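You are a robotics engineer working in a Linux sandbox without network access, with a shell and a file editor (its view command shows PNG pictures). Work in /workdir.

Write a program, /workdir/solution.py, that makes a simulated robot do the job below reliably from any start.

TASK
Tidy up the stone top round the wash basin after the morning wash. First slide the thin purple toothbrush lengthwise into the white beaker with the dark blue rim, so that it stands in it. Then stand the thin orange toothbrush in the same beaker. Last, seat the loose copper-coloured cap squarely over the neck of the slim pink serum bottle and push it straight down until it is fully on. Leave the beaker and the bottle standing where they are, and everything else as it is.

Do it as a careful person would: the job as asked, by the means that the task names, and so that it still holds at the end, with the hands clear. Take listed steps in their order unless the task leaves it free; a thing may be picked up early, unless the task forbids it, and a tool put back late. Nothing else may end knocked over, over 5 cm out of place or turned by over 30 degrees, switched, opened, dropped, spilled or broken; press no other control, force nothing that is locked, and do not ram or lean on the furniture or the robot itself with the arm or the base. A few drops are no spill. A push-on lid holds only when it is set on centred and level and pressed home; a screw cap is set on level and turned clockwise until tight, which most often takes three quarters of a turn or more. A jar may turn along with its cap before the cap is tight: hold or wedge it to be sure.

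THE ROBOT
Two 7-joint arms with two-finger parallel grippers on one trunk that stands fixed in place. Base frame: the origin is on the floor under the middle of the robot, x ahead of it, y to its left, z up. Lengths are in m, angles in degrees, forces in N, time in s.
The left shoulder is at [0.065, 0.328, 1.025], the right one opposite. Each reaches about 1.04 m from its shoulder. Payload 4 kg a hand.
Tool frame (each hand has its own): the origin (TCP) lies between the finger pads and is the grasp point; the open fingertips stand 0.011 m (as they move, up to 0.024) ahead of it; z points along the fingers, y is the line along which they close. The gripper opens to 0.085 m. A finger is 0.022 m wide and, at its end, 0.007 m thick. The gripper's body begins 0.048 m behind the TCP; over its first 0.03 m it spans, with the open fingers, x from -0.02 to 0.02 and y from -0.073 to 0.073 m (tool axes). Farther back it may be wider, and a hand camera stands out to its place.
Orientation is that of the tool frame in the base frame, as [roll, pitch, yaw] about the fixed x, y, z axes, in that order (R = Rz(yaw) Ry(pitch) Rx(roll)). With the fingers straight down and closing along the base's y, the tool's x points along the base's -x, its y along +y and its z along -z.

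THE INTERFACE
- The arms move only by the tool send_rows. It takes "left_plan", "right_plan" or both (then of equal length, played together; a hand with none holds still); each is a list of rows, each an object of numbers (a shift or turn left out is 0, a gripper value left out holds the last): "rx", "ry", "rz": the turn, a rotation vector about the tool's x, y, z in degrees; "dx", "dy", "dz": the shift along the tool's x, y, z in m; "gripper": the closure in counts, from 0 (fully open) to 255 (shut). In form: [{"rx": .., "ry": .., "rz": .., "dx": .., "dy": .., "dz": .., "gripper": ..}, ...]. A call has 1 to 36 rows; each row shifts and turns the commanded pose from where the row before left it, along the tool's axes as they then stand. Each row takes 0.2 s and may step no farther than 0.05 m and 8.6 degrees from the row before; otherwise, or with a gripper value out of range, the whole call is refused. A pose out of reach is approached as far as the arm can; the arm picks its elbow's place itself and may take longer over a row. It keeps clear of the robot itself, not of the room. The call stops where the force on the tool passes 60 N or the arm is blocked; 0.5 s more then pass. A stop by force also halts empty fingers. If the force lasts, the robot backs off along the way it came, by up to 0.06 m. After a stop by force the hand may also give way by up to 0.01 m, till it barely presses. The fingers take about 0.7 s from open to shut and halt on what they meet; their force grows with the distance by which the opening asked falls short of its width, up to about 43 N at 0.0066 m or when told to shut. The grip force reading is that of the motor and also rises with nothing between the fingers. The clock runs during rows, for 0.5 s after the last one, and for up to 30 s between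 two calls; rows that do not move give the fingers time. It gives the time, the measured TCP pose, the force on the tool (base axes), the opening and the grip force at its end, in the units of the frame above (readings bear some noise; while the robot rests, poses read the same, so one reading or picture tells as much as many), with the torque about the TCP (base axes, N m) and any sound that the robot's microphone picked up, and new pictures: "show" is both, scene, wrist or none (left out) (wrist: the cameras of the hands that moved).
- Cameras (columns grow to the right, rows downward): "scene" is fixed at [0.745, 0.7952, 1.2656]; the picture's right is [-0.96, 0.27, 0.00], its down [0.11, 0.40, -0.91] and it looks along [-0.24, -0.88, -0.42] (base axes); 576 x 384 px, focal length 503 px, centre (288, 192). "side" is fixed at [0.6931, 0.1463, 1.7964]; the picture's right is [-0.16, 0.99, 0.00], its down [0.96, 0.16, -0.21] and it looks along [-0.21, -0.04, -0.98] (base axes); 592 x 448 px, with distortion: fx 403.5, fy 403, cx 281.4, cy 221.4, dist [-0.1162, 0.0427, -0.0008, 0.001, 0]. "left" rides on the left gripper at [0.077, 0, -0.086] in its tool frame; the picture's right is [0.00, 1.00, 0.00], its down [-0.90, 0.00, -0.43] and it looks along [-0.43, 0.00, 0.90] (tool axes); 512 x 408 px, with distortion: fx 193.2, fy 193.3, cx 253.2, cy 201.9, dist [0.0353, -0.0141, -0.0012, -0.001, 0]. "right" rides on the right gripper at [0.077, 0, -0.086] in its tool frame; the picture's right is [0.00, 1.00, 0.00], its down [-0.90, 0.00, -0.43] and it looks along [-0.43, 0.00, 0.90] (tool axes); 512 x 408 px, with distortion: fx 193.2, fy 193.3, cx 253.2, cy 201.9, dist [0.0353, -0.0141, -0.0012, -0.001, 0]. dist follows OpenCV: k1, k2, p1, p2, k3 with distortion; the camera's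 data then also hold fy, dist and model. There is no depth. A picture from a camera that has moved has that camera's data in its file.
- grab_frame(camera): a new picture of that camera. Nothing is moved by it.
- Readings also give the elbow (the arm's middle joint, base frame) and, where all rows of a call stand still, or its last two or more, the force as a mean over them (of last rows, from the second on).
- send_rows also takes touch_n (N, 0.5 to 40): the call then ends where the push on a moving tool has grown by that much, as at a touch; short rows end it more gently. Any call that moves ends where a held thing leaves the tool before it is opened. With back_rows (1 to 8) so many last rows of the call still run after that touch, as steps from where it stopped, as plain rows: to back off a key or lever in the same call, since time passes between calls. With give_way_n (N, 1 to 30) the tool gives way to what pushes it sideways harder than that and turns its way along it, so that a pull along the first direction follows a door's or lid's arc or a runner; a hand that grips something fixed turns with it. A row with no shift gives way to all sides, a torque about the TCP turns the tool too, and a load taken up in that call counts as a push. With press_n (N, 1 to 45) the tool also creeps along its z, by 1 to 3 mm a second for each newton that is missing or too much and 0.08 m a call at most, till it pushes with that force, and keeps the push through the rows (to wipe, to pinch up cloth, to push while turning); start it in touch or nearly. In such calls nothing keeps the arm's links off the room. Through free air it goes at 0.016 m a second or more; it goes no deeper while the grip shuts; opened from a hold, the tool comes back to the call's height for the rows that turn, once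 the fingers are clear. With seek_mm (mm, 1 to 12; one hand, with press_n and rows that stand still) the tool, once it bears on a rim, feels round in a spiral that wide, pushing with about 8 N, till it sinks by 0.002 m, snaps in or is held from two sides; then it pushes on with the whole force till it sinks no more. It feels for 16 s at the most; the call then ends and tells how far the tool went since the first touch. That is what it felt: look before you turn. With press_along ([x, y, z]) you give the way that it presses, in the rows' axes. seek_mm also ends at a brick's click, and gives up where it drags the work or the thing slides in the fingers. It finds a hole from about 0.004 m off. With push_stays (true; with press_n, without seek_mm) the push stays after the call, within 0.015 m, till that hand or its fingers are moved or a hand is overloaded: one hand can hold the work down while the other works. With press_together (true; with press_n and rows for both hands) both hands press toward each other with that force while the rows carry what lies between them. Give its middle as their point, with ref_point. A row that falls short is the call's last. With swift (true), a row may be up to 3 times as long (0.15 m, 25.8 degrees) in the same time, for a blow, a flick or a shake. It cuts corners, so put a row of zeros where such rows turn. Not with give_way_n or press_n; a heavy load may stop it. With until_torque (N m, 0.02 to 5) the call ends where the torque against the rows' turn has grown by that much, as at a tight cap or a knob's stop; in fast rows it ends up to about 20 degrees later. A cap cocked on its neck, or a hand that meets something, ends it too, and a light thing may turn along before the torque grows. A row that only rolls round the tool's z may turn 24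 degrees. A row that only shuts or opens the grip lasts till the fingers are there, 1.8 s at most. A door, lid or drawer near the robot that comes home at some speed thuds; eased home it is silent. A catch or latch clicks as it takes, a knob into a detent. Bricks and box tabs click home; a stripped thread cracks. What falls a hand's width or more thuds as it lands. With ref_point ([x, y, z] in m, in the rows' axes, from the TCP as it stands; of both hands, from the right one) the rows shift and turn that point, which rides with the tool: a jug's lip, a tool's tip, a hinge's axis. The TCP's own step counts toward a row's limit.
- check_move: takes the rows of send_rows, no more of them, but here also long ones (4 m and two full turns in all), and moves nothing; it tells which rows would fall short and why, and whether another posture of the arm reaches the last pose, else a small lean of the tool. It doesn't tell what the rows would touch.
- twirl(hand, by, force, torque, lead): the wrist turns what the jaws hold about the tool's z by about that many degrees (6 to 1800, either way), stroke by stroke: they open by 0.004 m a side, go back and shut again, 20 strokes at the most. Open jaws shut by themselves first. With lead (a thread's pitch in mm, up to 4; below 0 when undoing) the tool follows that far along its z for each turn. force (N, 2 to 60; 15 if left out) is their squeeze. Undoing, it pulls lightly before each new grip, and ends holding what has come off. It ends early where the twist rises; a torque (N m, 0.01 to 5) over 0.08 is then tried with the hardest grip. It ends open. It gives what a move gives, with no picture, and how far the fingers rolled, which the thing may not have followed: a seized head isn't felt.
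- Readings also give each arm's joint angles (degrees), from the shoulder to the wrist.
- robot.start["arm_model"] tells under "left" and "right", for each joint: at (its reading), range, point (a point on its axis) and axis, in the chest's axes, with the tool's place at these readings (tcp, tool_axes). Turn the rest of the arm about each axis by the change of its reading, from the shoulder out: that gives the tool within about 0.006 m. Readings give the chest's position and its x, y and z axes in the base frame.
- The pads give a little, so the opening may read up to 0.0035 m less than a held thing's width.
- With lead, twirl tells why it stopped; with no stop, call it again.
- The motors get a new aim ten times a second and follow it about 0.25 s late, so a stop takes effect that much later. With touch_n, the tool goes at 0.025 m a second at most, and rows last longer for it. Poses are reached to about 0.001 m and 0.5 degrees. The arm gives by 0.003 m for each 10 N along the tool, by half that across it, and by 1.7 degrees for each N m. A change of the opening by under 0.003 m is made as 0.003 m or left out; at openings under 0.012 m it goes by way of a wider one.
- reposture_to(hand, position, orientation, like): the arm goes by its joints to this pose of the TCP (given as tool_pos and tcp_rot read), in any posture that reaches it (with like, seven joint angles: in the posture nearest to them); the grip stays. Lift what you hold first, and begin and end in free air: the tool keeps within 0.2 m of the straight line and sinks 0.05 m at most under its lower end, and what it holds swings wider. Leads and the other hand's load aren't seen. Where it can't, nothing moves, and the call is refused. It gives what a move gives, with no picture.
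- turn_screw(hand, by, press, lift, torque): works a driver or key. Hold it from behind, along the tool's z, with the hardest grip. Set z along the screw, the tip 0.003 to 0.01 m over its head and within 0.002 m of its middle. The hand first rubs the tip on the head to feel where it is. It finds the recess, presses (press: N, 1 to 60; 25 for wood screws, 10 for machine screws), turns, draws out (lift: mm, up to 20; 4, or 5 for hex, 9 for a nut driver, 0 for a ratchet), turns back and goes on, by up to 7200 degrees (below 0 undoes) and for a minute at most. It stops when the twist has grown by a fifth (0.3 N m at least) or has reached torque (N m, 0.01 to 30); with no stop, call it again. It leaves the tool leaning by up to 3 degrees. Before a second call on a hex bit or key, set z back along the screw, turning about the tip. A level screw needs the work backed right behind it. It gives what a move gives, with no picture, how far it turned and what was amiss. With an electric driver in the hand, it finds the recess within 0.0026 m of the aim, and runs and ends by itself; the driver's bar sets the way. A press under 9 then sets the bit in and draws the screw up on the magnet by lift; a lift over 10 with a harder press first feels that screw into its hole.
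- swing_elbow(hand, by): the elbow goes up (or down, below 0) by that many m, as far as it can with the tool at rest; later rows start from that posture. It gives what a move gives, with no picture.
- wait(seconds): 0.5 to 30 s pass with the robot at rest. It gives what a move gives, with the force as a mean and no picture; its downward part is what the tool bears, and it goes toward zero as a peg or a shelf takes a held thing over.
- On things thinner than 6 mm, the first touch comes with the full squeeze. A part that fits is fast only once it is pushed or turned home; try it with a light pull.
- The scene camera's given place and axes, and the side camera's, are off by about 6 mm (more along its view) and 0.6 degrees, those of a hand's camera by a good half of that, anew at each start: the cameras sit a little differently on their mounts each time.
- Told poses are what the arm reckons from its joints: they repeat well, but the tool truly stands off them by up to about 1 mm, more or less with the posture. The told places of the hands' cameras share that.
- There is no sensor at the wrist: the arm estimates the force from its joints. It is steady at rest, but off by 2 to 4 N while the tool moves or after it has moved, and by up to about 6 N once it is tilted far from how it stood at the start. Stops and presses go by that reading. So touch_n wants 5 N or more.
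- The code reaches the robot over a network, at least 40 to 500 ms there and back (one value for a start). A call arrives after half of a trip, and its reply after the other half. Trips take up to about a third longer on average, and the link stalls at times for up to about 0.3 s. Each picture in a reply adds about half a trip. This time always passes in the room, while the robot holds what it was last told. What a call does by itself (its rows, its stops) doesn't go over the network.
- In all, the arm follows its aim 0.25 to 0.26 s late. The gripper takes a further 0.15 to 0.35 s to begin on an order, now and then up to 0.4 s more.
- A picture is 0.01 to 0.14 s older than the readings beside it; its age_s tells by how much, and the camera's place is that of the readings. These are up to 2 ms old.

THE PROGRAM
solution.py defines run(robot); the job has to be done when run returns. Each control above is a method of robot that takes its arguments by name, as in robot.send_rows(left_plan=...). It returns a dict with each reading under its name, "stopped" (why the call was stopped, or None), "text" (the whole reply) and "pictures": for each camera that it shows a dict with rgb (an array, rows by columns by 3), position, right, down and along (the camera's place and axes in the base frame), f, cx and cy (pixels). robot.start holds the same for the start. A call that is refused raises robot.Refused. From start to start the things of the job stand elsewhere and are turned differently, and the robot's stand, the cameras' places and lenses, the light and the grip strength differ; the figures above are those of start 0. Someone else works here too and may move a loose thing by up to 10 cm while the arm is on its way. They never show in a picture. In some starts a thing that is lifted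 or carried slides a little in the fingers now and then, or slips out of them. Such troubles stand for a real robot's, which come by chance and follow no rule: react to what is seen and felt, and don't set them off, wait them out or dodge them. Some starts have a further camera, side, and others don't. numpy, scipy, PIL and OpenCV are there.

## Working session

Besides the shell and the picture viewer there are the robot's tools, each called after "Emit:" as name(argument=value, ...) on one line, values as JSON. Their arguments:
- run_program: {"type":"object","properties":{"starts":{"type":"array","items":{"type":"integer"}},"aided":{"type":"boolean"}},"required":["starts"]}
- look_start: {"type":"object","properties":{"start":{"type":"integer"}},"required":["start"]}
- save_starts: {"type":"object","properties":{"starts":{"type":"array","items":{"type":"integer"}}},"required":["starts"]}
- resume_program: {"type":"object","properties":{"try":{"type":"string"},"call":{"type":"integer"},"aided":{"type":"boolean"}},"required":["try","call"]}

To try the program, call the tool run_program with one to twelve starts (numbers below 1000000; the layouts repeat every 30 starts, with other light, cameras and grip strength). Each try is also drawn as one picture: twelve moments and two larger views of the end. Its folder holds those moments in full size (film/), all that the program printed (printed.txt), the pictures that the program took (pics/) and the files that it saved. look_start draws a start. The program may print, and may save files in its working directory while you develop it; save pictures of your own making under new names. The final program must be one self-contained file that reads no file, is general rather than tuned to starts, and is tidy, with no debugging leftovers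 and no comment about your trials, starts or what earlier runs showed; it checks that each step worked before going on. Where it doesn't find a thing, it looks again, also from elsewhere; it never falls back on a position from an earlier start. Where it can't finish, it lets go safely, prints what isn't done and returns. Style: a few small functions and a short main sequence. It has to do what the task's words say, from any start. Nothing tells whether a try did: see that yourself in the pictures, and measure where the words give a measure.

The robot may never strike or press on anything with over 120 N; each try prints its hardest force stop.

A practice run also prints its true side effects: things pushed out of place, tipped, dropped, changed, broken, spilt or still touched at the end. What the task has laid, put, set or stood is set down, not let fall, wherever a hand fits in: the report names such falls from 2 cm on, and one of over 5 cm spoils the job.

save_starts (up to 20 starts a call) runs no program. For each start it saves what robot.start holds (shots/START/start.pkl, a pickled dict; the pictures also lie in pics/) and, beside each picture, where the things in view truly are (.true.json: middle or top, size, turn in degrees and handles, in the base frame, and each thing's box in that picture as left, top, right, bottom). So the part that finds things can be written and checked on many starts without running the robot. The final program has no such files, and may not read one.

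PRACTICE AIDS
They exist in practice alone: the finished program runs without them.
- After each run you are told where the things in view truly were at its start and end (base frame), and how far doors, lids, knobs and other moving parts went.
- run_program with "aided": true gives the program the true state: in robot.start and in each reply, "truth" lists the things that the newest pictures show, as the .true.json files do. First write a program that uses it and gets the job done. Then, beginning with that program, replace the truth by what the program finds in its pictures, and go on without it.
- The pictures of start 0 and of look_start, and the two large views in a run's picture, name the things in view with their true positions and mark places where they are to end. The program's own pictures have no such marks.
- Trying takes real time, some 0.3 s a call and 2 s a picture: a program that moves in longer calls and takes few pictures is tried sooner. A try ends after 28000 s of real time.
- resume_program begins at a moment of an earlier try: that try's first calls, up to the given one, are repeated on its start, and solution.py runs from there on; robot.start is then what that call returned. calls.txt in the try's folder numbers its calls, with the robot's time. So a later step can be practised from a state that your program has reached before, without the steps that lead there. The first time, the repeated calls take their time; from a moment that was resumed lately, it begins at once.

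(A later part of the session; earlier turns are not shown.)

```bash
cd /workdir && sed -n 1,420p solution.py
```

```text
"""Stand two toothbrushes in the beaker, then push the cap onto the serum bottle.

A pose is a 4x4 matrix in the base frame; most helpers also take stacks of them.
A brush's frame starts at its tail, with x towards its head.
"""
from itertools import product

import cv2
import numpy as np
from scipy.interpolate import interp1d
from scipy.ndimage import map_coordinates
from scipy.spatial.transform import Rotation, Slerp

# Sizes of the things, in m.
COUNTER, BASIN_DEPTH = 0.804, 0.158
BRUSH_LENGTH, HANDLE_LENGTH, HANDLE_RADIUS = 0.18, 0.153, 0.0055
BEAKER_RADIUS, BEAKER_HEIGHT, BEAKER_FLOOR = 0.049, 0.105, 0.004
BOTTLE_RADIUS, BOTTLE_HEIGHT, SHOULDER_HEIGHT = 0.022, 0.135, 0.105
CAP_RADIUS, CAP_HEIGHT = 0.022, 0.055
ROUND = {"beaker": (BEAKER_RADIUS, BEAKER_HEIGHT), "bottle": (BOTTLE_RADIUS, BOTTLE_HEIGHT),
         "cap": (CAP_RADIUS, CAP_HEIGHT)}
BRUSHES = ("purple", "orange")
TOP_POST = (0, 0, 9, COUNTER + 0.02)  # the whole top with what lies on it, as a post (x, y, radius, top)

# The robot.
SIDES = {"left": 1, "right": -1}
UPPER_ARM, FOREARM, HAND = 0.4208, 0.3144, 0.3095
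FINGERTIP = 0.024
UP = np.array([0.0, 0.0, 1.0])
HOVER, HIGH = 0.07 * UP, COUNTER + 0.33


class Setback(Exception):
    """A step did not work out and may be tried again."""


# ---------------------------------------------------------------- geometry

def norm(v):
    return np.linalg.norm(v, axis=-1)


def unit(v):
    return v / norm(v)[..., None]


def heading(degrees):
    a = np.radians(degrees)
    return np.stack([np.cos(a), np.sin(a), 0 * a], -1)


WAYS = heading(np.arange(0, 360, 15))


def bearing(v):
    return np.degrees(np.arctan2(v[..., 1], v[..., 0]))


def at_height(point, z):
    return np.asarray(point)[..., :3] * [1, 1, 0] + UP * z


def pose(position=(0, 0, 0), axes="z", angles=0):
    """Pose from a position and Euler angles in degrees; both may be stacks."""
    return join(position, Rotation.from_euler(axes, angles, degrees=True).as_matrix())


def join(position, rotation):
    position = np.asarray(position, float)
    T = np.zeros(np.broadcast_shapes(position.shape[:-1], rotation.shape[:-2]) + (4, 4))
    T[..., :3, :3], T[..., :3, 3], T[..., 3, 3] = rotation, position, 1
    return T


def origin(T):
    return T[..., :3, 3]


def shifted(T, by):
    return join(origin(T) + by, T[..., :3, :3])


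def apply(T, points):
    return np.asarray(points) @ np.swapaxes(T[..., :3, :3], -1, -2) + origin(T)[..., None, :]


def gap(A, B):
    """Distance and angle between two poses."""
    turn = Rotation.from_matrix(A[:3, :3].T @ B[:3, :3])
    return norm(origin(A) - origin(B)), np.degrees(turn.magnitude())


def pointing(position, yaw, tilt):
    """Tool pose with the camera towards yaw and the fingers tilted that way from straight down."""
    yaw, tilt = np.broadcast_arrays(yaw, tilt)
    return pose(position, "ZYX", np.stack([yaw, -tilt, 0 * yaw + 180], -1))


def brush_pose(tail, axis):
    axis = unit(axis)
    return pose(tail, "ZY", np.stack([bearing(axis), -np.degrees(np.arcsin(axis[..., 2]))], -1))


def along_brush(brush, distances):
    return apply(brush, np.outer(distances, [1, 0, 0]))


def excess(value, limit):
    return np.maximum(value - limit, 0)


def choices(*ranges):
    """Every combination of these values, as one array for each range."""
    return np.array(list(product(*ranges))).T


# ---------------------------------------------------------------- reach and clearance

def shoulder(side):
    return np.array([0.06, 0.33 * SIDES[side], 1.025])


def posture(side, T):
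    """Joint angles with the elbow up, and the distance from shoulder to wrist."""
    wrist = origin(T) - HAND * T[..., :3, 2] - shoulder(side)
    span = norm(wrist)
    bend = np.arccos(np.clip((span**2 - UPPER_ARM**2 - FOREARM**2) / (2 * UPPER_ARM * FOREARM), -1, 1))
    lean = np.arccos(wrist[..., 2] / span) - np.arctan2(FOREARM * np.sin(bend), UPPER_ARM + FOREARM * np.cos(bend))
    swing = np.radians(bearing(wrist))
    forearm = Rotation.from_euler("ZY", np.stack([swing, lean + bend], -1).reshape(-1, 2)).as_matrix()
    M = np.swapaxes(forearm.reshape(span.shape + (3, 3)), -1, -2) @ T[..., :3, :3]
    roll = np.arctan2(M[..., 1, 2], M[..., 0, 2])
    flex = np.arccos(np.clip(M[..., 2, 2], -1, 1))
    spin = np.arctan2(-M[..., 2, 1], M[..., 2, 0])
    flip = np.abs(roll) > np.radians(100)
    roll, spin = (a - flip * np.sign(a) * np.pi for a in (roll, spin))
    s = -SIDES[side]
    joints = [s * swing, lean, 0 * lean, bend, -s * roll, np.where(flip, -flex, flex), -s * spin]
    return np.degrees(np.stack(joints, -1)), span


def strain(side, T):
    """Cost of a pose for the arm: near 0 when easy, 10 or more when out of reach."""
    q, span = posture(side, T)
    flex, spin = np.abs(q[..., 5]), np.abs(q[..., 6])
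    arm = (excess(span, 0.67) / 0.03) ** 2 + excess(0.36, span) / 0.05 + excess(-q[..., 1], 5) / 15
    wrist = excess(20, flex) / 20 + excess(flex, 100) / 20 + excess(spin, 125) / 25 + np.abs(q[..., 4]) / 200
    return arm + wrist + 10 * ((span > 0.715) | (span < 0.28) | (flex > 112) | (spin > 160))


def hand_spheres(opening):
    """Spheres (x, y, z, radius) in the tool frame that cover the hand and its camera."""
    w = opening / 2
    half = [(x, w + 0.004, z, 0.006) for x in (-0.006, 0.006) for z in (0.012, -0.002)]
    half += [(0, w + 0.012, -0.02, 0.014), (0, 0.036 + 0.4 * w, -0.05, 0.016), (0, 0.04 + 0.3 * w, -0.072, 0.017)]
    half += [(x, 0.012 + 0.4 * w, -0.05, 0.015) for x in (-0.006, 0.006)] + [(0.048, 0.024, -0.175, 0.028)]
    middle = [(0, 0, -0.095, 0.04), (-0.042, 0, -0.103, 0.025), (0.055, 0, -0.11, 0.015), (0.084, 0, -0.1, 0.024)]
    middle += [(0, 0, -z, 0.048) for z in (0.14, 0.19, 0.25, 0.31)]
    return np.array(half + [(x, -y, z, r) for x, y, z, r in half] + middle)


def clearance(T, spheres, posts):
    """Least distance of the spheres from upright posts (x, y, radius, top)."""
    centres = apply(T, spheres[:, :3])
    least = np.full(T.shape[:-2], 1.0)
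    for x, y, radius, top in posts:
        aside = norm(centres[..., :2] - (x, y)) - radius
        above = centres[..., 2] - top
        apart = np.hypot(excess(aside, 0), excess(above, 0)) + np.minimum(np.maximum(aside, above), 0)
        least = np.minimum(least, (apart - spheres[:, 3]).min(-1))
    return least


def crowding(distance):
    """Cost of passing something at this distance: 10 or more for a touch."""
    return (excess(0.025, distance) / 0.012) ** 2 + 10 * (distance < 0.002)


def reachable(side, T):
    """The poses themselves, or else with the fingers tilted outwards just so far that the arm gets there."""
    across = unit(np.cross(origin(T) - shoulder(side), UP))
    for _ in range(70):
        far = posture(side, T)[1] > 0.715
        T = join(origin(T), Rotation.from_rotvec(across * far[..., None], degrees=True).as_matrix() @ T[..., :3, :3])
    return T


def in_plane(side, place, backwards):
    """A pose high above a place, with the wrist bent down or backwards in the plane of the arm."""
    above = at_height(place, max(place[2], HIGH))
    return reachable(side, pointing(above, bearing(place - shoulder(side)), 85 * backwards))


def tilting(direction):
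    """The shortest turn from straight down to this direction."""
    axis = np.cross(-UP, direction)
    angle = np.arctan2(norm(axis), -direction[..., 2])
    return Rotation.from_rotvec(axis * (angle / np.maximum(norm(axis), 1e-9))[..., None]).as_matrix()


def winding(side, T, joint7):
    """The tool's yaw, in the turn that goes with this angle of the last joint."""
    yaw = bearing(tilting(T[:3, 2]).T @ T[:3, 0])
    about = bearing(origin(T) - shoulder(side)) - SIDES[side] * joint7
    return about + (yaw - about + 180) % 360 - 180


def route(side, start, joint7, goal, spheres, posts):
    """Poses along the way to a goal, no higher than it takes to pass well over the posts."""
    share = np.linspace(0, 1, 60)[:, None]
    yaw = np.linspace(winding(side, start, joint7), winding(side, goal, posture(side, goal)[0][6]), len(share))
    turns = tilting(unit(start[:3, 2] * (1 - share) + goal[:3, 2] * share)) @ pointing((0, 0, 0), yaw, 0)[:, :3, :3]
    T = join(origin(start) * (1 - share) + origin(goal) * share, turns)
    centres = apply(T, spheres[:, :3])
    lift = np.zeros(len(T))
    for x, y, radius, top in posts + [TOP_POST]:
        near = norm(centres[..., :2] - (x, y)) < radius + spheres[:, 3] + 0.035
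        lift = np.maximum(lift, (near * (top + 0.025 + spheres[:, 3] - centres[..., 2])).max(1))
    stride = norm(origin(goal) - origin(start)) + 0.002 * gap(start, goal)[1]
    lift = (lift - stride * np.abs(share - share.T)).max(1)
    return [*reachable(side, shifted(T, lift[:, None] * UP)), goal]


# ---------------------------------------------------------------- pictures

def ramp(value, low, high):
    return np.clip((value - low) / (high - low), 0, 1)


def lookup(image, pixels):
    """Interpolated values of an image at (column, row) pairs; 0 outside."""
    return map_coordinates(image, pixels.reshape(-1, 2).T[::-1], order=1).reshape(pixels.shape[:-1])


class View:
    """One picture with its camera, and layers that tell what each pixel looks like."""

    def __init__(self, picture):
        self.eye = np.asarray(picture["position"], float)
        self.axes = np.array([picture[name] for name in ("right", "down", "along")], float)
        self.focal = np.array([picture["f"], picture.get("fy", picture["f"])])
        self.centre = np.array([picture["cx"], picture["cy"]])
        self.dist = np.asarray(picture.get("dist", np.zeros(5)), float)
        rgb = cv2.GaussianBlur(np.float32(picture["rgb"]) / 255, (0, 0), 0.7)
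        grain = np.sqrt(np.abs(cv2.cornerMinEigenVal(np.log(rgb.mean(2) + 0.06), 3)))
        grain = cv2.medianBlur(np.uint8(np.clip(grain * 2000, 0, 255)), 9) / 2000
        mean = cv2.blur(rgb, (7, 7))
        grey = (mean.min(2) > 0.7 * mean.max(2)) & (mean[..., 0] < 1.25 * mean[..., 2]) & (mean.mean(2) > 0.1)
        stone, white = grey & (grain > 0.021), grey & (mean.mean(2) > 0.4)
        if stone.mean() > 0.03:  # the grey stone, or else the white basin, sets white balance and brightness
            rgb *= 0.35 / np.median(mean[stone], 0)
        elif white.mean() > 0.03:
            rgb *= 0.8 / np.median(mean[white], 0)
        hue, sat, value = cv2.split(cv2.cvtColor(rgb, cv2.COLOR_RGB2HSV))

        def tint(middle, spread, least_sat, least_value):
            off = np.abs((hue - middle + 180) % 360 - 180)
            return (ramp(off, 1.3 * spread, 0.8 * spread) * ramp(sat, 0.7 * least_sat, 1.3 * least_sat)
                    * ramp(value, 0.7 * least_value, 1.3 * least_value))

        self.layers = {
            "purple": tint(272, 18, 0.22, 0.2), "orange": tint(27, 12, 0.42, 0.25),
            "pink": tint(355, 14, 0.15, 0.2),
            "light": 2 * np.log(cv2.GaussianBlur(rgb.min(2), (0, 0), 1) + 0.1),
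            "copper": np.maximum(tint(22, 14, 0.28, 0.05), ramp(rgb[..., 2], 0.1, 0.05)),
            "stone": np.float32(stone) - 0.25,
        }

    def project(self, points):
        local = (points - self.eye) @ self.axes.T
        x, y = np.moveaxis(local[..., :2] / np.maximum(local[..., 2:], 1e-3), -1, 0)
        k1, k2, p1, p2, k3 = self.dist
        r = x * x + y * y
        gain = 1 + r * (k1 + r * (k2 + r * k3))
        bent = np.stack([x * gain + 2 * p1 * x * y + p2 * (r + 2 * x * x),
                         y * gain + 2 * p2 * x * y + p1 * (r + 2 * y * y)], -1)
        return np.where((r < 3)[..., None], bent * self.focal + self.centre, -99)

    def sample(self, layer, points):
        return lookup(self.layers[layer], self.project(points))


def largest_patch(mask):
    count, labels, stats, _ = cv2.connectedComponentsWithStats(np.uint8(mask))
    return np.uint8(labels == 1 + stats[1:, cv2.CC_STAT_AREA].argmax()) if count > 1 else np.uint8(mask)


class Room:
    """What is known so far: the shape of the stone top and its basin, and where the things are."""

    CELL = 0.008
    CORNER = np.array([-0.3, -1.2, COUNTER])
    GRID = CORNER + CELL * np.moveaxis(np.mgrid[:190, :300, :1], 0, -1)[:, :, 0]

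    def __init__(self, pictures):
        self.scene_eye = np.asarray(pictures["scene"]["position"])
        self.views = [View(shot) for shot in pictures.values()]
        self.middle, self.fixtures = np.array([0.6, 0, COUNTER]), []
        self.things, self.standing = {}, set()
        self.failed_grips, self.cap_handled_at = [], []
        self.capped = self.snapped = False
        self.map_top()

    def map_top(self):
        """Map the speckled stone and the bowl in it; tell whether both were in view."""
        votes = sum(view.sample("stone", self.GRID) * (unit(view.eye - self.GRID)[..., 2] > 0.4) for view in self.views)
        stone = np.uint8(votes > 0.1 * len(self.views))
        stone = largest_patch(cv2.morphologyEx(stone, cv2.MORPH_OPEN, np.ones((4, 4))))
        near = np.min([norm(self.GRID - shoulder(side)) for side in SIDES], 0) < 1.02
        if (near * stone).sum() < 200:
            return False
        self.stone, self.middle = stone, self.GRID[near & (stone > 0)].mean(0)
        border = cv2.findContours(stone, cv2.RETR_EXTERNAL, cv2.CHAIN_APPROX_NONE)[0][0]
        hull = cv2.fillConvexPoly(np.zeros_like(stone), cv2.convexHull(border), 1)
        bowl = self.GRID[largest_patch(near * self.inset(hull - stone) > 0.05) > 0, :2]
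        if len(bowl) < 50:
            return False
        self.map_bowl(bowl)
        self.top, self.inside = self.cells[near & (cv2.dilate(hull, np.ones((5, 5))) > 0)], self.inset(hull)
        free = np.uint8(norm(self.GRID[..., :2]) < 0.4)
        for side, point in product(SIDES, border[:, 0].tolist()):  # all between robot and stone is open to the arms
            cv2.line(free, np.int32(self.index(shoulder(side))).tolist(), point, 1, 2)
        self.open = self.inset(free) - self.inset(1 - free)
        return True

    def map_bowl(self, points):
        """Sink an oval bowl into the top round these points of its core; its tap stands on the far side."""
        centre, (spread, axes) = points.mean(0), np.linalg.eigh(np.cov(points.T))
        outward = norm((self.GRID[..., :2] - centre) @ axes / (2 * np.sqrt(spread) + 0.03))
        self.cells = self.GRID - UP * BASIN_DEPTH * excess(1, outward**2.4)[..., None] ** (1 / 2.4)
        self.fixtures = [(*(centre + 0.16 * axes[:, 0] * np.sign(axes[:, 0] @ centre)), 0.045, COUNTER + 0.12)]

    def index(self, points):
        return (points - self.CORNER)[..., 1::-1] / self.CELL

    def inset(self, mask):
        return cv2.distanceTransform(mask, cv2.DIST_L2, 3) * self.CELL

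    def open_distance(self, points):
        return lookup(self.open, self.index(points))

    def edge_distance(self, points):
        return lookup(self.inside, self.index(points))

    def floor(self, points):
        return COUNTER + lookup(self.cells[..., 2] - COUNTER, self.index(points))

    def rest(self, points):
        """The height at which a thing rests here; none stays on the bowl's steep upper wall."""
        return np.where(self.floor(points) < COUNTER - 0.05, self.floor(points), COUNTER)

    def place(self, name):
        """The foot of a round thing, or the middle of a brush."""
        return along_brush(self.things[name], [BRUSH_LENGTH / 2 * (name in BRUSHES)])[0]

    def around(self, name, radius=0.14):
        return self.cells[norm((self.cells - self.place(name))[..., :2]) < radius]

    def posts(self, without=()):
        """The things a hand has to keep off, as upright posts (x, y, radius, top)."""
        posts = [(*self.place(name)[:2], radius, self.place(name)[2] + height)
                 for name, (radius, height) in ROUND.items() if name in self.things and name not in without]
        for colour in self.standing:
            posts += [(x, y, 0.011, z + 0.008) for x, y, z in along_brush(self.things[colour], (0.13, 0.155, 0.18))]
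        return posts + self.fixtures

    def free_spots(self, name):
        """Poses in which a brush, or the cap's middle, would be wholly on bare stone, and how far from its edges."""
        length, axes = (BRUSH_LENGTH, heading(np.arange(0, 360, 20))) if name in BRUSHES else (0, WAYS[:1])
        inset = self.inset(cv2.morphologyEx(self.stone, cv2.MORPH_CLOSE, np.ones((5, 5))))
        middles = self.GRID[::4, ::4][(inset[::4, ::4] > 0.04) & (norm(self.GRID[::4, ::4, :2]) < 0.9)]
        spots = brush_pose(middles[:, None] - axes * length / 2 + HANDLE_RADIUS * UP, axes).reshape(-1, 4, 4)
        shafts = along_brush(spots, np.linspace(0, length, 7))
        taken = [along_brush(thing, np.array([0, 0.09, 0.18]) * (other in BRUSHES))
                 for other, thing in self.things.items() if other != name]
        apart = norm((shafts[:, :, None] - np.concatenate(taken))[..., :2]).min((1, 2))
        margin = lookup(inset, self.index(shafts)).min(1)
        free = (margin > 0.028) & (apart > 0.08)
        return spots[free], margin[free]


# ---------------------------------------------------------------- finding things

def climb(score, start, steps, reach=2, rounds=5):
    """The numbers near the start that score best, by an ever finer grid search, and their score."""
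    best = np.array(start, float)
    for k in range(rounds):
        span = np.arange(-2, 3) if k else np.arange(-reach, reach + 1)
        trials = best + choices(*(np.unique(span * step / 2**k) for step in steps)).T
        scores = score(trials)
        best = trials[scores.argmax()]
    return best, scores.max()


def find_mount(view, tool):
    """Where in the tool frame a hand's camera truly sits, by the light strips along the open fingers."""
    edges = [(0.0468 + s * 0.0027, z, s, 0) for s in (-1, 1) for z in (-0.019, -0.012, -0.005)]
    edges += [(0.0468, -0.026, 0, -1)] * 2
    y, z, dy, dz = np.array(edges + [(-y, z, -dy, dz) for y, z, dy, dz in edges]).T
    points, outward = np.c_[0 * y + 0.011, y, z], 0.0014 * np.c_[0 * y, dy, dz]

    def score(offsets):
        inside, outside = (view.sample("light", apply(tool, points + s * outward - offsets[:, None])) for s in (-1, 1))
        return np.tanh(inside - outside).mean(-1)

    offset, quality = climb(score, np.zeros(3), [0.001] * 3, reach=17)
    return apply(np.linalg.inv(tool), [view.eye])[0] + offset * (quality > 0.7)


def ring(view, layer, centres, radius):
    return view.sample(layer, centres[:, None] + radius * WAYS)


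def outline(view, layer, tops, radius, depth):
    """By how much a layer drops, all round the outline of an upright round thing with its top at these places."""
    top = tops[:, None] + radius * WAYS
    below = view.eye[2] - top[..., 2:]
    foot = view.eye + (top - depth * UP - view.eye) * below / (below + depth)
    edge = np.where(((top - foot) * WAYS).sum(-1, keepdims=True) > 0, top, foot)
    return view.sample(layer, edge - 0.003 * WAYS) - view.sample(layer, edge + 0.003 * WAYS)
```

```bash
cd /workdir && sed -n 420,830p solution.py
```

```text
    return view.sample(layer, edge - 0.003 * WAYS) - view.sample(layer, edge + 0.003 * WAYS)


def beaker_match(view, feet):
    """A white lip, a dark band just under it, and a white wall under that."""
    tops = feet + BEAKER_HEIGHT * UP
    outer = ((view.eye - tops) @ WAYS.T > BEAKER_RADIUS)[..., None]
    lip = ring(view, "light", tops, 0.045)
    band = ring(view, "light", tops - 0.007 * UP, np.where(outer, 0.0505, 0.0425))
    wall = ring(view, "light", tops - 0.022 * UP, np.where(outer, 0.045, 0.0415))
    edge = outline(view, "light", tops, BEAKER_RADIUS, 0.08)
    bright_lip, dark_band = np.minimum(lip - band, edge), np.minimum(lip, wall) - band
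    return (0.8 * np.tanh(4 * bright_lip) + 0.3 * np.tanh(4 * dark_band)).mean(-1)


def bottle_match(view, feet):
    """A pink body, and on top a pink ring round a dark hole."""
    shoulders, tops = feet + SHOULDER_HEIGHT * UP, feet + BOTTLE_HEIGHT * UP
    body = np.tanh(outline(view, "pink", shoulders, BOTTLE_RADIUS, SHOULDER_HEIGHT))
    hole = np.tanh(ring(view, "light", tops, 0.0095) - ring(view, "light", tops, 0.0055))
    return 0.6 * (body + hole * ring(view, "pink", tops, 0.0095)).mean(-1)


def cap_match(view, feet):
    """A copper disc, black where it mirrors the hand."""
    return np.tanh(outline(view, "copper", feet + CAP_HEIGHT * UP, CAP_RADIUS, 0.02)).mean(-1)


MATCHES = {"beaker": beaker_match, "bottle": bottle_match, "cap": cap_match}


def find_round(name, views, places):
    """The pose of a round thing that stands at one of these places, and how well it shows."""
    if not len(places):
        return None, 0
    match, candidates = MATCHES[name], []
    places = (places[:, None] + Room.CELL / 4 * choices((-1, 1), (-1, 1), [0]).T).reshape(-1, 3)
    rough = np.max([match(view, places) for view in views], 0)
    for _ in range(8):
        spot = places[rough.argmax()]
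        rough[norm(places - spot) < 0.015] = -1
        candidates.append([climb(lambda feet: match(view, feet), spot, [0.003, 0.003, 0], reach=4) for view in views])
    foot, quality = max(max(candidates, key=lambda fits: sum(fit[1] ** 3 for fit in fits)), key=lambda fit: fit[1])
    return pose(foot), quality


def side_match(view, caps):
    """How well a picture shows the copper outline of a cap that lies in these poses."""
    eye = apply(np.linalg.inv(caps), [view.eye])
    facing = np.stack([eye[..., 2] < 0, eye[..., 2] > CAP_HEIGHT])
    tangent = np.degrees(np.arccos(ramp(CAP_RADIUS / norm(eye[..., :2]), 0, 1)))
    flanks = heading(bearing(eye) + tangent * np.repeat([-1, 1], 5))
    mouth, crown = CAP_RADIUS * heading(bearing(eye) + 180 * facing + np.linspace(-55, 55, 5))
    edge = np.concatenate([CAP_RADIUS * flanks + np.outer(np.tile(np.linspace(0.1, 0.9, 5), 2), CAP_HEIGHT * UP),
                           mouth, crown + CAP_HEIGHT * UP], -2)
    blur = np.where(caps[..., 2:3, 3:] < COUNTER, 0.006, 0.003)  # in the white basin its edges look pale
    outward = blur * np.concatenate([flanks, 0 * mouth - UP, 0 * crown + UP], -2)
    inside, outside = (view.sample("copper", apply(caps, edge + s * outward)) for s in (-1, 1))
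    return np.tanh(inside - outside).mean(-1)


def mouth_match(view, cap):
    """Above 0 if the cap's end at this pose's origin shows as a dark hole in a rim, below 0 if it shows shut."""
    rim, hole = (view.sample("light", apply(cap, radius * WAYS)) for radius in (0.0185, 0.011))
    facing = cap[:3, 2] @ unit(origin(cap) - view.eye)  # seen straight on, a shut end mirrors the dark hand
    return excess(facing, 0.25) * (facing < 0.95) * (np.tanh(2 * np.percentile(rim - hole, 30)) - 0.2)


def turned_over(cap):
    return cap @ pose(CAP_HEIGHT * UP, "x", 180)


def find_fallen_cap(views, room, places):
    """The pose of a cap that stands or lies at one of these places, its mouth as before, and how well it shows."""
    def fit(lying):
        def poses(numbers):
            height = room.rest(numbers) + (CAP_RADIUS if lying else CAP_HEIGHT / 2)
            middle = at_height(numbers, height[..., None])
            return pose(middle, "ZY", numbers[..., [2, 2]] * [1, 0] + [0, 90 * lying]) @ pose(-CAP_HEIGHT / 2 * UP)

        def matches(numbers):
            T = poses(numbers)
            tops = [0 if lying else excess(cap_match(view, origin(T)), 0) for view in views]
            return np.stack([np.maximum(top, side_match(view, T)) for view, top in zip(views, tops)], -1)

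        starts = (at_height(places, 0)[:, None] + np.outer(range(0, 1 + 150 * lying, 30), UP)).reshape(-1, 3)
        numbers, total = max((climb(lambda numbers: norm(matches(numbers)), start, [0.004, 0.004, 8 * lying])
                              for start in starts[np.argsort(-norm(matches(starts)))[:6]]), key=lambda found: found[1])
        return total, poses(numbers), np.sort(matches(numbers[None])[0])[-2:].min()  # of several views, two must agree

    axis = room.things.get("cap", pose())[:3, 2]
    ways = (False, True) if len(views) > 1 else [abs(axis[2]) < 0.5]  # one picture does not tell lying from standing
    _, cap, quality = max(map(fit, ways), key=lambda found: found[0])
    return cap if cap[:3, 2] @ axis > -0.5 else turned_over(cap), quality


def brush_match(view, colour, brushes):
    """How well a picture shows a coloured handle and a white head in these poses."""
    distances = np.arange(-0.018, BRUSH_LENGTH, 0.004)
    points = along_brush(brushes, distances)
    sight = points - view.eye
    across = unit(np.cross(brushes[..., None, :3, 0], sight))
    flank = across * (0.008 + 2 * norm(sight) / view.focal[0])[..., None]

    def ridge(layer):
        inside = view.sample(layer, points + 0.002 * across) + view.sample(layer, points - 0.002 * across)
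        return (inside - view.sample(layer, points + flank) - view.sample(layer, points - flank)) / 2

    def mean(values, start, end):
        return values[..., (distances > start) & (distances < end)].mean(-1)

    tinted, light = ridge(colour), np.tanh(ridge("light"))
    neck = mean(excess(tinted, 0), HANDLE_LENGTH - 0.02, HANDLE_LENGTH)
    head = mean(light - 2 * excess(tinted, 0), HANDLE_LENGTH, 1)
    return mean(tinted, 0, HANDLE_LENGTH) - 0.15 * mean(excess(tinted, 0), -1, 0) + 0.6 * head * neck


def lying_poses(numbers, room):
    """Poses of a brush on the stone or in the basin, from its handle's middle (x, y) and its bearing."""
    middle, axis = at_height(numbers, 0), heading(numbers[..., 2])
    ends = middle + np.multiply.outer([-HANDLE_LENGTH / 2, BRUSH_LENGTH - HANDLE_LENGTH / 2], axis)
    heights = HANDLE_RADIUS + np.where(room.rest(middle) < COUNTER, room.floor(ends), COUNTER)
    tail, head = at_height(ends, heights[..., None])
    return brush_pose(tail, head - tail)


def find_lying(colour, views, room, places):
    """The pose in which a brush lies with its handle's middle at one of these places, and how well it shows."""
    seen = 0
    for view in views:
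        fine = [view.sample(colour, room.cells + room.CELL / 4 * np.array([x, y, 2])) for x in (-1, 1) for y in (-1, 1)]
        seen = seen + cv2.dilate(np.max(fine, 0), np.ones((2, 2)))
    places = places[lookup(seen, room.index(places)) > 0.2]
    if not len(places):
        return None, 0
    angles = np.arange(0, 180, 6)
    line = places[:, None, None] + heading(angles)[:, None] * np.linspace(-0.07, 0.07, 12)[:, None]
    aside = 0.028 * heading(angles + 90)[:, None]
    middle, left, right = (lookup(seen, room.index(line + k * aside)) for k in (0, 1, -1))
    scores = np.sqrt(excess(middle, np.maximum(left, right))).sum(-1)
    place, angle = np.unravel_index(scores.argmax(), scores.shape)
    fits = [[climb(lambda numbers: brush_match(view, colour, lying_poses(numbers, room)),
                   [*places[place, :2], angles[angle] + flip], [0.008, 0.008, 4], rounds=4)
             for view in views] for flip in (0, 180)]
    known = room.things[colour][:3, 0] if colour in room.things else UP  # in doubt, the head is where it was
    way = max(fits, key=lambda way: sum(fit[1] for fit in way) + 0.15 * heading(way[0][0][2]) @ known)
    numbers, quality = max(way, key=lambda fit: fit[1])
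    return lying_poses(numbers, room), quality


def find_standing(colour, view, room):
    """Whether a brush stands in the beaker, tail at the wall and leaning on the rim; if so, note its pose."""
    def poses(angles):
        tail = 0.033 * heading(angles[..., 0] + angles[..., 1]) + 0.009 * UP
        return brush_pose(room.place("beaker") + tail, 0.035 * heading(angles[..., 0]) + BEAKER_HEIGHT * UP - tail)

    def score(angles):  # a brush seen end on would fit into any patch of its colour
        T = poses(angles)
        side_on = norm(np.cross(T[:, :3, 0], unit(along_brush(T, [BRUSH_LENGTH / 2])[:, 0] - view.eye)))
        return brush_match(view, colour, T) * side_on**0.3

    angles, quality = climb(score, [0, 180], [4, 2.5], reach=45, rounds=3)
    if quality > 0.3:
        room.things[colour] = poses(angles)
    return quality > 0.3


def find_turn(colour, view, tool, grip):
    """By how many degrees a held brush has turned between the pads; 0 if it does not show."""
    def score(numbers):
        slide = pose(numbers * [1, 0, 0] + numbers[:, [1]] * UP)
        return brush_match(view, colour, tool @ slide @ np.linalg.inv(turned_grip(grip, numbers[:, 2])))

    numbers, quality = climb(score, np.zeros(3), [0.004, 0.004, 4], reach=7)
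    return numbers[2] * (quality > 0.55)


def turned_grip(grip, degrees):
    """The grip after the brush has turned about the line between the pads."""
    pads = (FINGERTIP - HANDLE_RADIUS) * UP
    return grip @ pose(pads, "y", degrees) @ pose(-pads)


def locate(name, views, room, places):
    """Find a thing at one of these places and note it in the room; tell whether it was found."""
    if name in BRUSHES:
        found, quality = find_lying(name, views, room, places)
    elif name == "cap" and room.cap_handled_at and not room.capped:
        away = norm(places[:, None] - [room.place("bottle"), *room.cap_handled_at]).min(1)
        near = (away < 0.24) | (room.rest(places) < COUNTER)  # only where it can have fallen: dark bottles look like it
        found, quality = find_fallen_cap(views, room, places[near]) if near.any() else (None, 0)
    else:
        level = COUNTER + SHOULDER_HEIGHT * (name == "cap" and room.capped)
        found, quality = find_round(name, views, at_height(places[places[:, 2] > COUNTER - 0.1], level))
    if quality > (0.5 if name in BRUSHES else 0.38):
        room.things[name] = found
        return True
    return False


def has_moved(name, views, room):
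    """Whether each of two pictures of a fixed camera shows a round thing well where the other does not."""
    feet = np.array([origin(find_round(name, [view], at_height(room.around(name), COUNTER))[0]) for view in views])
    change = MATCHES[name](views[1], feet) - MATCHES[name](views[0], feet)
    return norm(feet[1] - feet[0]) > 0.035 and change[0] < -0.45 and change[1] > 0.45


# ---------------------------------------------------------------- planning

def brush_grips():
    """Ways to hold a lying brush, as tool poses in its frame, and the cost of each."""
    along, lean, roll, flip = choices(
        (0.05, 0.075, 0.1, 0.122, 0.134), range(-30, 31, 15), range(-20, 21, 10), (0, 180))
    grips = pose(axes="XYZ", angles=np.stack([roll + 180, lean, flip], -1))
    corners = apply(grips, list(product((-0.011, 0.011), (-0.012, 0.012), [FINGERTIP])))
    shift = np.outer(along, [1, 0, 0]) - at_height(grips[:, :3, 2] * (FINGERTIP - HANDLE_RADIUS), 0)
    shift[:, 2] = 0.0005 - HANDLE_RADIUS - corners[..., 2].min(-1)
    cost = (lean / 25) ** 2 + (roll / 11) ** 2 + np.abs(along - 0.11) * 10
    return shifted(grips, shift), cost, along > 0.12


GRIPS, GRIP_COST, GRIP_NEAR_HEAD = brush_grips()
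PLAY, CAP_GRIP_HEIGHT = 0.022, 0.043
BRUSH_OPENING, CAP_OPENING = 0.038, 2 * CAP_RADIUS + PLAY


def table_cost(side, T, opening, room, without=()):
    """Cost of coming straight down to the poses T on the counter."""
    spheres = hand_spheres(opening)
    bulky = spheres[spheres[:, 2] < -0.04]
    centres = apply(T, bulky[:, :3])
    floor = (centres[..., 2] - bulky[:, 3] - room.floor(centres)).min(-1)
    unseen = excess(bulky[:, 3] + 0.02, room.open_distance(centres)).max(-1)
    tried = sum((norm(origin(T - old)) < 0.03) * excess(T[..., :3, 0] @ old[:3, 0], 0) for old in room.failed_grips)
    return (np.maximum(strain(side, T), strain(side, shifted(T, HOVER))) + crowding(floor)
            + crowding(clearance(T, spheres, room.posts(without))) + (unseen / 0.025) ** 2 + tried)


def lying_cost(side, T, room):
    """Cost of the poses T at a lying brush; the wrist keeps well off walls and what hangs on them."""
    wrist = origin(T) - HAND * T[..., :3, 2]
    return table_cost(side, T, BRUSH_OPENING, room) + (excess(0.15, room.open_distance(wrist)) / 0.035) ** 2


def standing_poses(room):
    """Ways for a brush to stand in the beaker, leaning a little, and the cost of each."""
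    way, aside = choices(range(0, 360, 15), (-0.02, 0, 0.02))
    beaker = room.place("beaker")
    tails = beaker + BEAKER_FLOOR * UP - 0.013 * heading(way) + aside[:, None] * heading(way + 90)
    stands = brush_pose(tails, UP + 0.27 * heading(way))
    cost = 100 * np.abs(aside) * (not room.standing)
    cost += sum(excess(0.13, norm(beaker + 0.07 * heading(way) - room.place(name))) * 30 for name in ("bottle", "cap"))
    shaft = np.linspace(0, BRUSH_LENGTH, 40)
    for other in room.standing:
        apart = norm(along_brush(stands, shaft)[:, :, None] - along_brush(room.things[other], shaft)).min((1, 2))
        cost += (excess(0.022, apart) / 0.003) ** 2
    return stands, cost


def withdrawn(T):
    """The tool drawn back level from a brush that it has let go."""
    return shifted(T, -0.045 * unit(at_height(T[..., :3, 2], 0) + 1e-9))


def plan_insertion(side, grips, room, earlier=None):
    """For each grip the best pose of the brush in the beaker, and its cost; an earlier choice is changed little."""
    stands, cost = standing_poses(room)
    spins = pose(axes="x", angles=np.arange(0, 360, 15))
    stands, cost = (stands[:, None] @ spins).reshape(-1, 4, 4), np.repeat(cost, len(spins))
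    if earlier is not None:
        cost += norm(stands - earlier).sum(-1)
    T = stands @ grips[:, None]
    outward = unit(at_height(room.place("beaker") - shoulder(side), 0))
    face_on = np.abs(T[..., :3, 1] @ unit(room.place("beaker") + 0.2 * UP - room.scene_eye))
    cost = (cost + np.maximum(strain(side, T), strain(side, shifted(T, 0.15 * stands[:, :3, 0])))
            + 3 * excess(0.8, T[..., :3, 2] @ outward) + 10 * excess(T[..., 2, 2], -0.1) + 5 * excess(0.5, face_on)
            + 4 * excess(np.abs(T[..., 2, 1]), 0.1))
    fair = cost < np.minimum(cost.min(1, keepdims=True) + 5, 10)
    cost[~fair] += 10
    passed = np.stack([T[fair], withdrawn(T[fair])])
    cost[fair] += crowding(0.008 + clearance(passed, hand_spheres(BRUSH_OPENING), room.posts()).min(0))
    return stands[cost.argmin(1)], cost.min(1)


def plan_brush(colour, room):
    """Choose hand and grip, and a place to lay the brush first if no hand can take it straight in."""
    plain = GRIP_NEAR_HEAD & (GRIP_COST < 2.6)
    insert = {side: np.full(len(GRIPS), 20.0) for side in SIDES}
    for side in SIDES:
        insert[side][plain] = plan_insertion(side, GRIPS[plain], room)[1]
    pick = {side: GRIP_COST + lying_cost(side, room.things[colour] @ GRIPS, room) for side in SIDES}
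    total = {side: pick[side] + insert[side] for side in SIDES}
    options = [(cost.min(), side, GRIPS[cost.argmin()], None) for side, cost in total.items()]
    if min(option[0] for option in options) > 3:
        options += relay_options(colour, pick, insert, room)
    return cheapest(options)


def relay_options(colour, pick, insert, room):
    """Each hand's best way to lay the brush on free stone, from where it can go straight in."""
    spots, margin = room.free_spots(colour)
    if not len(spots):
        return []
    plain = GRIP_NEAR_HEAD & (GRIP_COST < 0.7)
    onward = np.min([(GRIP_COST[plain] + insert[side][plain] + lying_cost(
        side, spots[:, None] @ GRIPS[plain], room)).min(1) for side in SIDES], 0)
    onward += 2 * norm(origin(spots) - origin(room.things[colour])) + 20 * excess(0.06, margin)
    best = np.argsort(onward)[:60]
    options = []
    for side in SIDES:
        grips = np.argsort(pick[side])[:12]
        cost = pick[side][grips] + onward[best, None] + lying_cost(side, spots[best, None] @ GRIPS[grips], room)
        spot, grip = np.unravel_index(cost.argmin(), cost.shape)
        options.append((cost.min() + 2, side, GRIPS[grips[grip]], spots[best[spot]]))
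    return options


def seat_options(side, tilt, room):
    """Costs and tool poses, all round the bottle, that hold the cap on it at this tilt."""
    T = pointing(room.place("bottle") + (SHOULDER_HEIGHT + CAP_GRIP_HEIGHT) * UP, np.arange(0, 360, 10), tilt)
    reach = np.maximum(strain(side, T), strain(side, shifted(T, 0.05 * UP)))
    apart = clearance(T, hand_spheres(CAP_OPENING), room.posts(without=("bottle", "cap")))
    return list(zip(reach + crowding(apart), T))


def plan_cap(room):
    """Choose the hand and its grip on the cap, whose tilt has to serve at the bottle too."""
    options = []
    for side, tilt in product(SIDES, range(-20, 66, 5)):
        grips = pointing(CAP_GRIP_HEIGHT * UP, np.arange(0, 360, 10), tilt)
        cost = table_cost(side, room.things["cap"] @ grips, CAP_OPENING, room, without=["cap"])
        total = cost.min() + min(seat[0] for seat in seat_options(side, tilt, room)) + ((tilt - 10) / 40) ** 2
        options.append((total, side, grips[cost.argmin()], None))
    upright = room.things["cap"][2, 2] > 0.5 and room.place("cap")[2] > COUNTER - 0.03
    return cheapest(options) if upright and min(option[0] for option in options) < 14 else plan_righting(room)


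def resting(cap):
    """These poses of the cap, raised or lowered till it rests on the counter."""
    steep = np.abs(cap[..., 2:3, 2])
    middle = cap[..., 2:3, 3] + cap[..., 2:3, 2] * CAP_HEIGHT / 2
    return shifted(cap, UP * (COUNTER + steep * CAP_HEIGHT / 2 + np.sqrt(excess(1, steep**2)) * CAP_RADIUS - middle))


def plan_righting(room):
    """Choose hand and grip for a fallen or hemmed-in cap, and a free place to set it down, upright if possible."""
    cap, (spots, margin) = room.things["cap"], room.free_spots("cap")
    to_bottle, to_beaker = (norm(origin(spots) - room.place(name)) for name in ("bottle", "beaker"))
    places = origin(spots[np.argsort(to_bottle + 5 * excess(0.07, margin) + 5 * excess(0.14, to_beaker))[:24]])
    yaw, tilt, slide = choices(range(0, 360, 15), range(-45, 76, 15), (-0.012, 0, 0.012))
    middles = apply(cap, np.outer(CAP_HEIGHT / 2 + slide, UP)) + 0.005 * UP * (abs(cap[2, 2]) < 0.5)
    picks = pointing(middles, bearing(cap[:3, 2]) + yaw, tilt)
    lengthwise = np.abs(picks[:, :3, 1] @ cap[:3, 2])
    way, turn = choices(range(0, 360, 15), (0, 90, -90))
    options = []
    for side in SIDES:
        across, ends = (table_cost(side, picks, width + PLAY, room, ["cap"]) for width in (2 * CAP_RADIUS, CAP_HEIGHT))
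        pick = np.minimum(across + 100 * (lengthwise + np.abs(slide)),
                          ends + 1000 * (1 - lengthwise + 10 * np.abs(slide)))
        for k in np.argsort(pick)[:20]:
            grip = np.linalg.inv(cap) @ picks[k]
            spots = resting(pointing(places[:, None], way, tilt[k] + turn) @ np.linalg.inv(grip)).reshape(-1, 4, 4)
            cost = (table_cost(side, spots @ grip, CAP_OPENING, room, ["cap"]) + 9 * (1 - spots[:, 2, 2])
                    + 3 * spots[:, :3, 2] @ heading(bearing(room.middle)))
            options.append((pick[k] + cost.min(), side, grip, spots[cost.argmin()]))
    return cheapest(options)


def cheapest(options):
    cost, *plan = min(options, key=lambda option: option[0])
    if cost > 16:
        raise Setback("no hand gets there")
    return plan


# ---------------------------------------------------------------- the arms

def rows_through(poses, step):
    """Rows that lead from the first pose along the others, in even steps of at most this length."""
    poses = np.array(poses)
    effort = [max(distance / step, angle / 6, 1e-6) for distance, angle in map(gap, poses, poses[1:])]
    knots = np.r_[0, np.cumsum(effort)]
    marks = np.linspace(0, knots[-1], int(np.ceil(knots[-1])) + 1)
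    turns = Slerp(knots, Rotation.from_matrix(poses[:, :3, :3]))(marks).as_matrix()
    T = join(interp1d(knots, origin(poses), axis=0)(marks), turns)
    steps = np.linalg.inv(T[:-1]) @ T[1:]
    numbers = np.c_[origin(steps), Rotation.from_matrix(steps[:, :3, :3]).as_rotvec(degrees=True)]
    return [dict(zip(("dx", "dy", "dz", "rx", "ry", "rz"), row)) for row in numbers.tolist()]


class Arm:
    """One arm with its gripper and camera."""

    def __init__(self, robot, side, room):
        self.robot, self.side, self.room, self.reply = robot, side, room, robot.start
        self.load, self.taken_at = None, None
        self.mount = find_mount(View(robot.start["pictures"][side]), self.pose)

    def read(self, name):
        return self.reply[f"{self.side}_{name}"]

    @property
    def pose(self):
        return pose(self.read("tool_pos"), "xyz", self.read("tcp_rot"))

    def spheres(self):
        hand = hand_spheres(self.read("opening"))
        return hand if self.load is None else np.r_[hand, self.load]

    def note(self, reply):
        """Take in a reply; tell why the call was stopped, if it was."""
```

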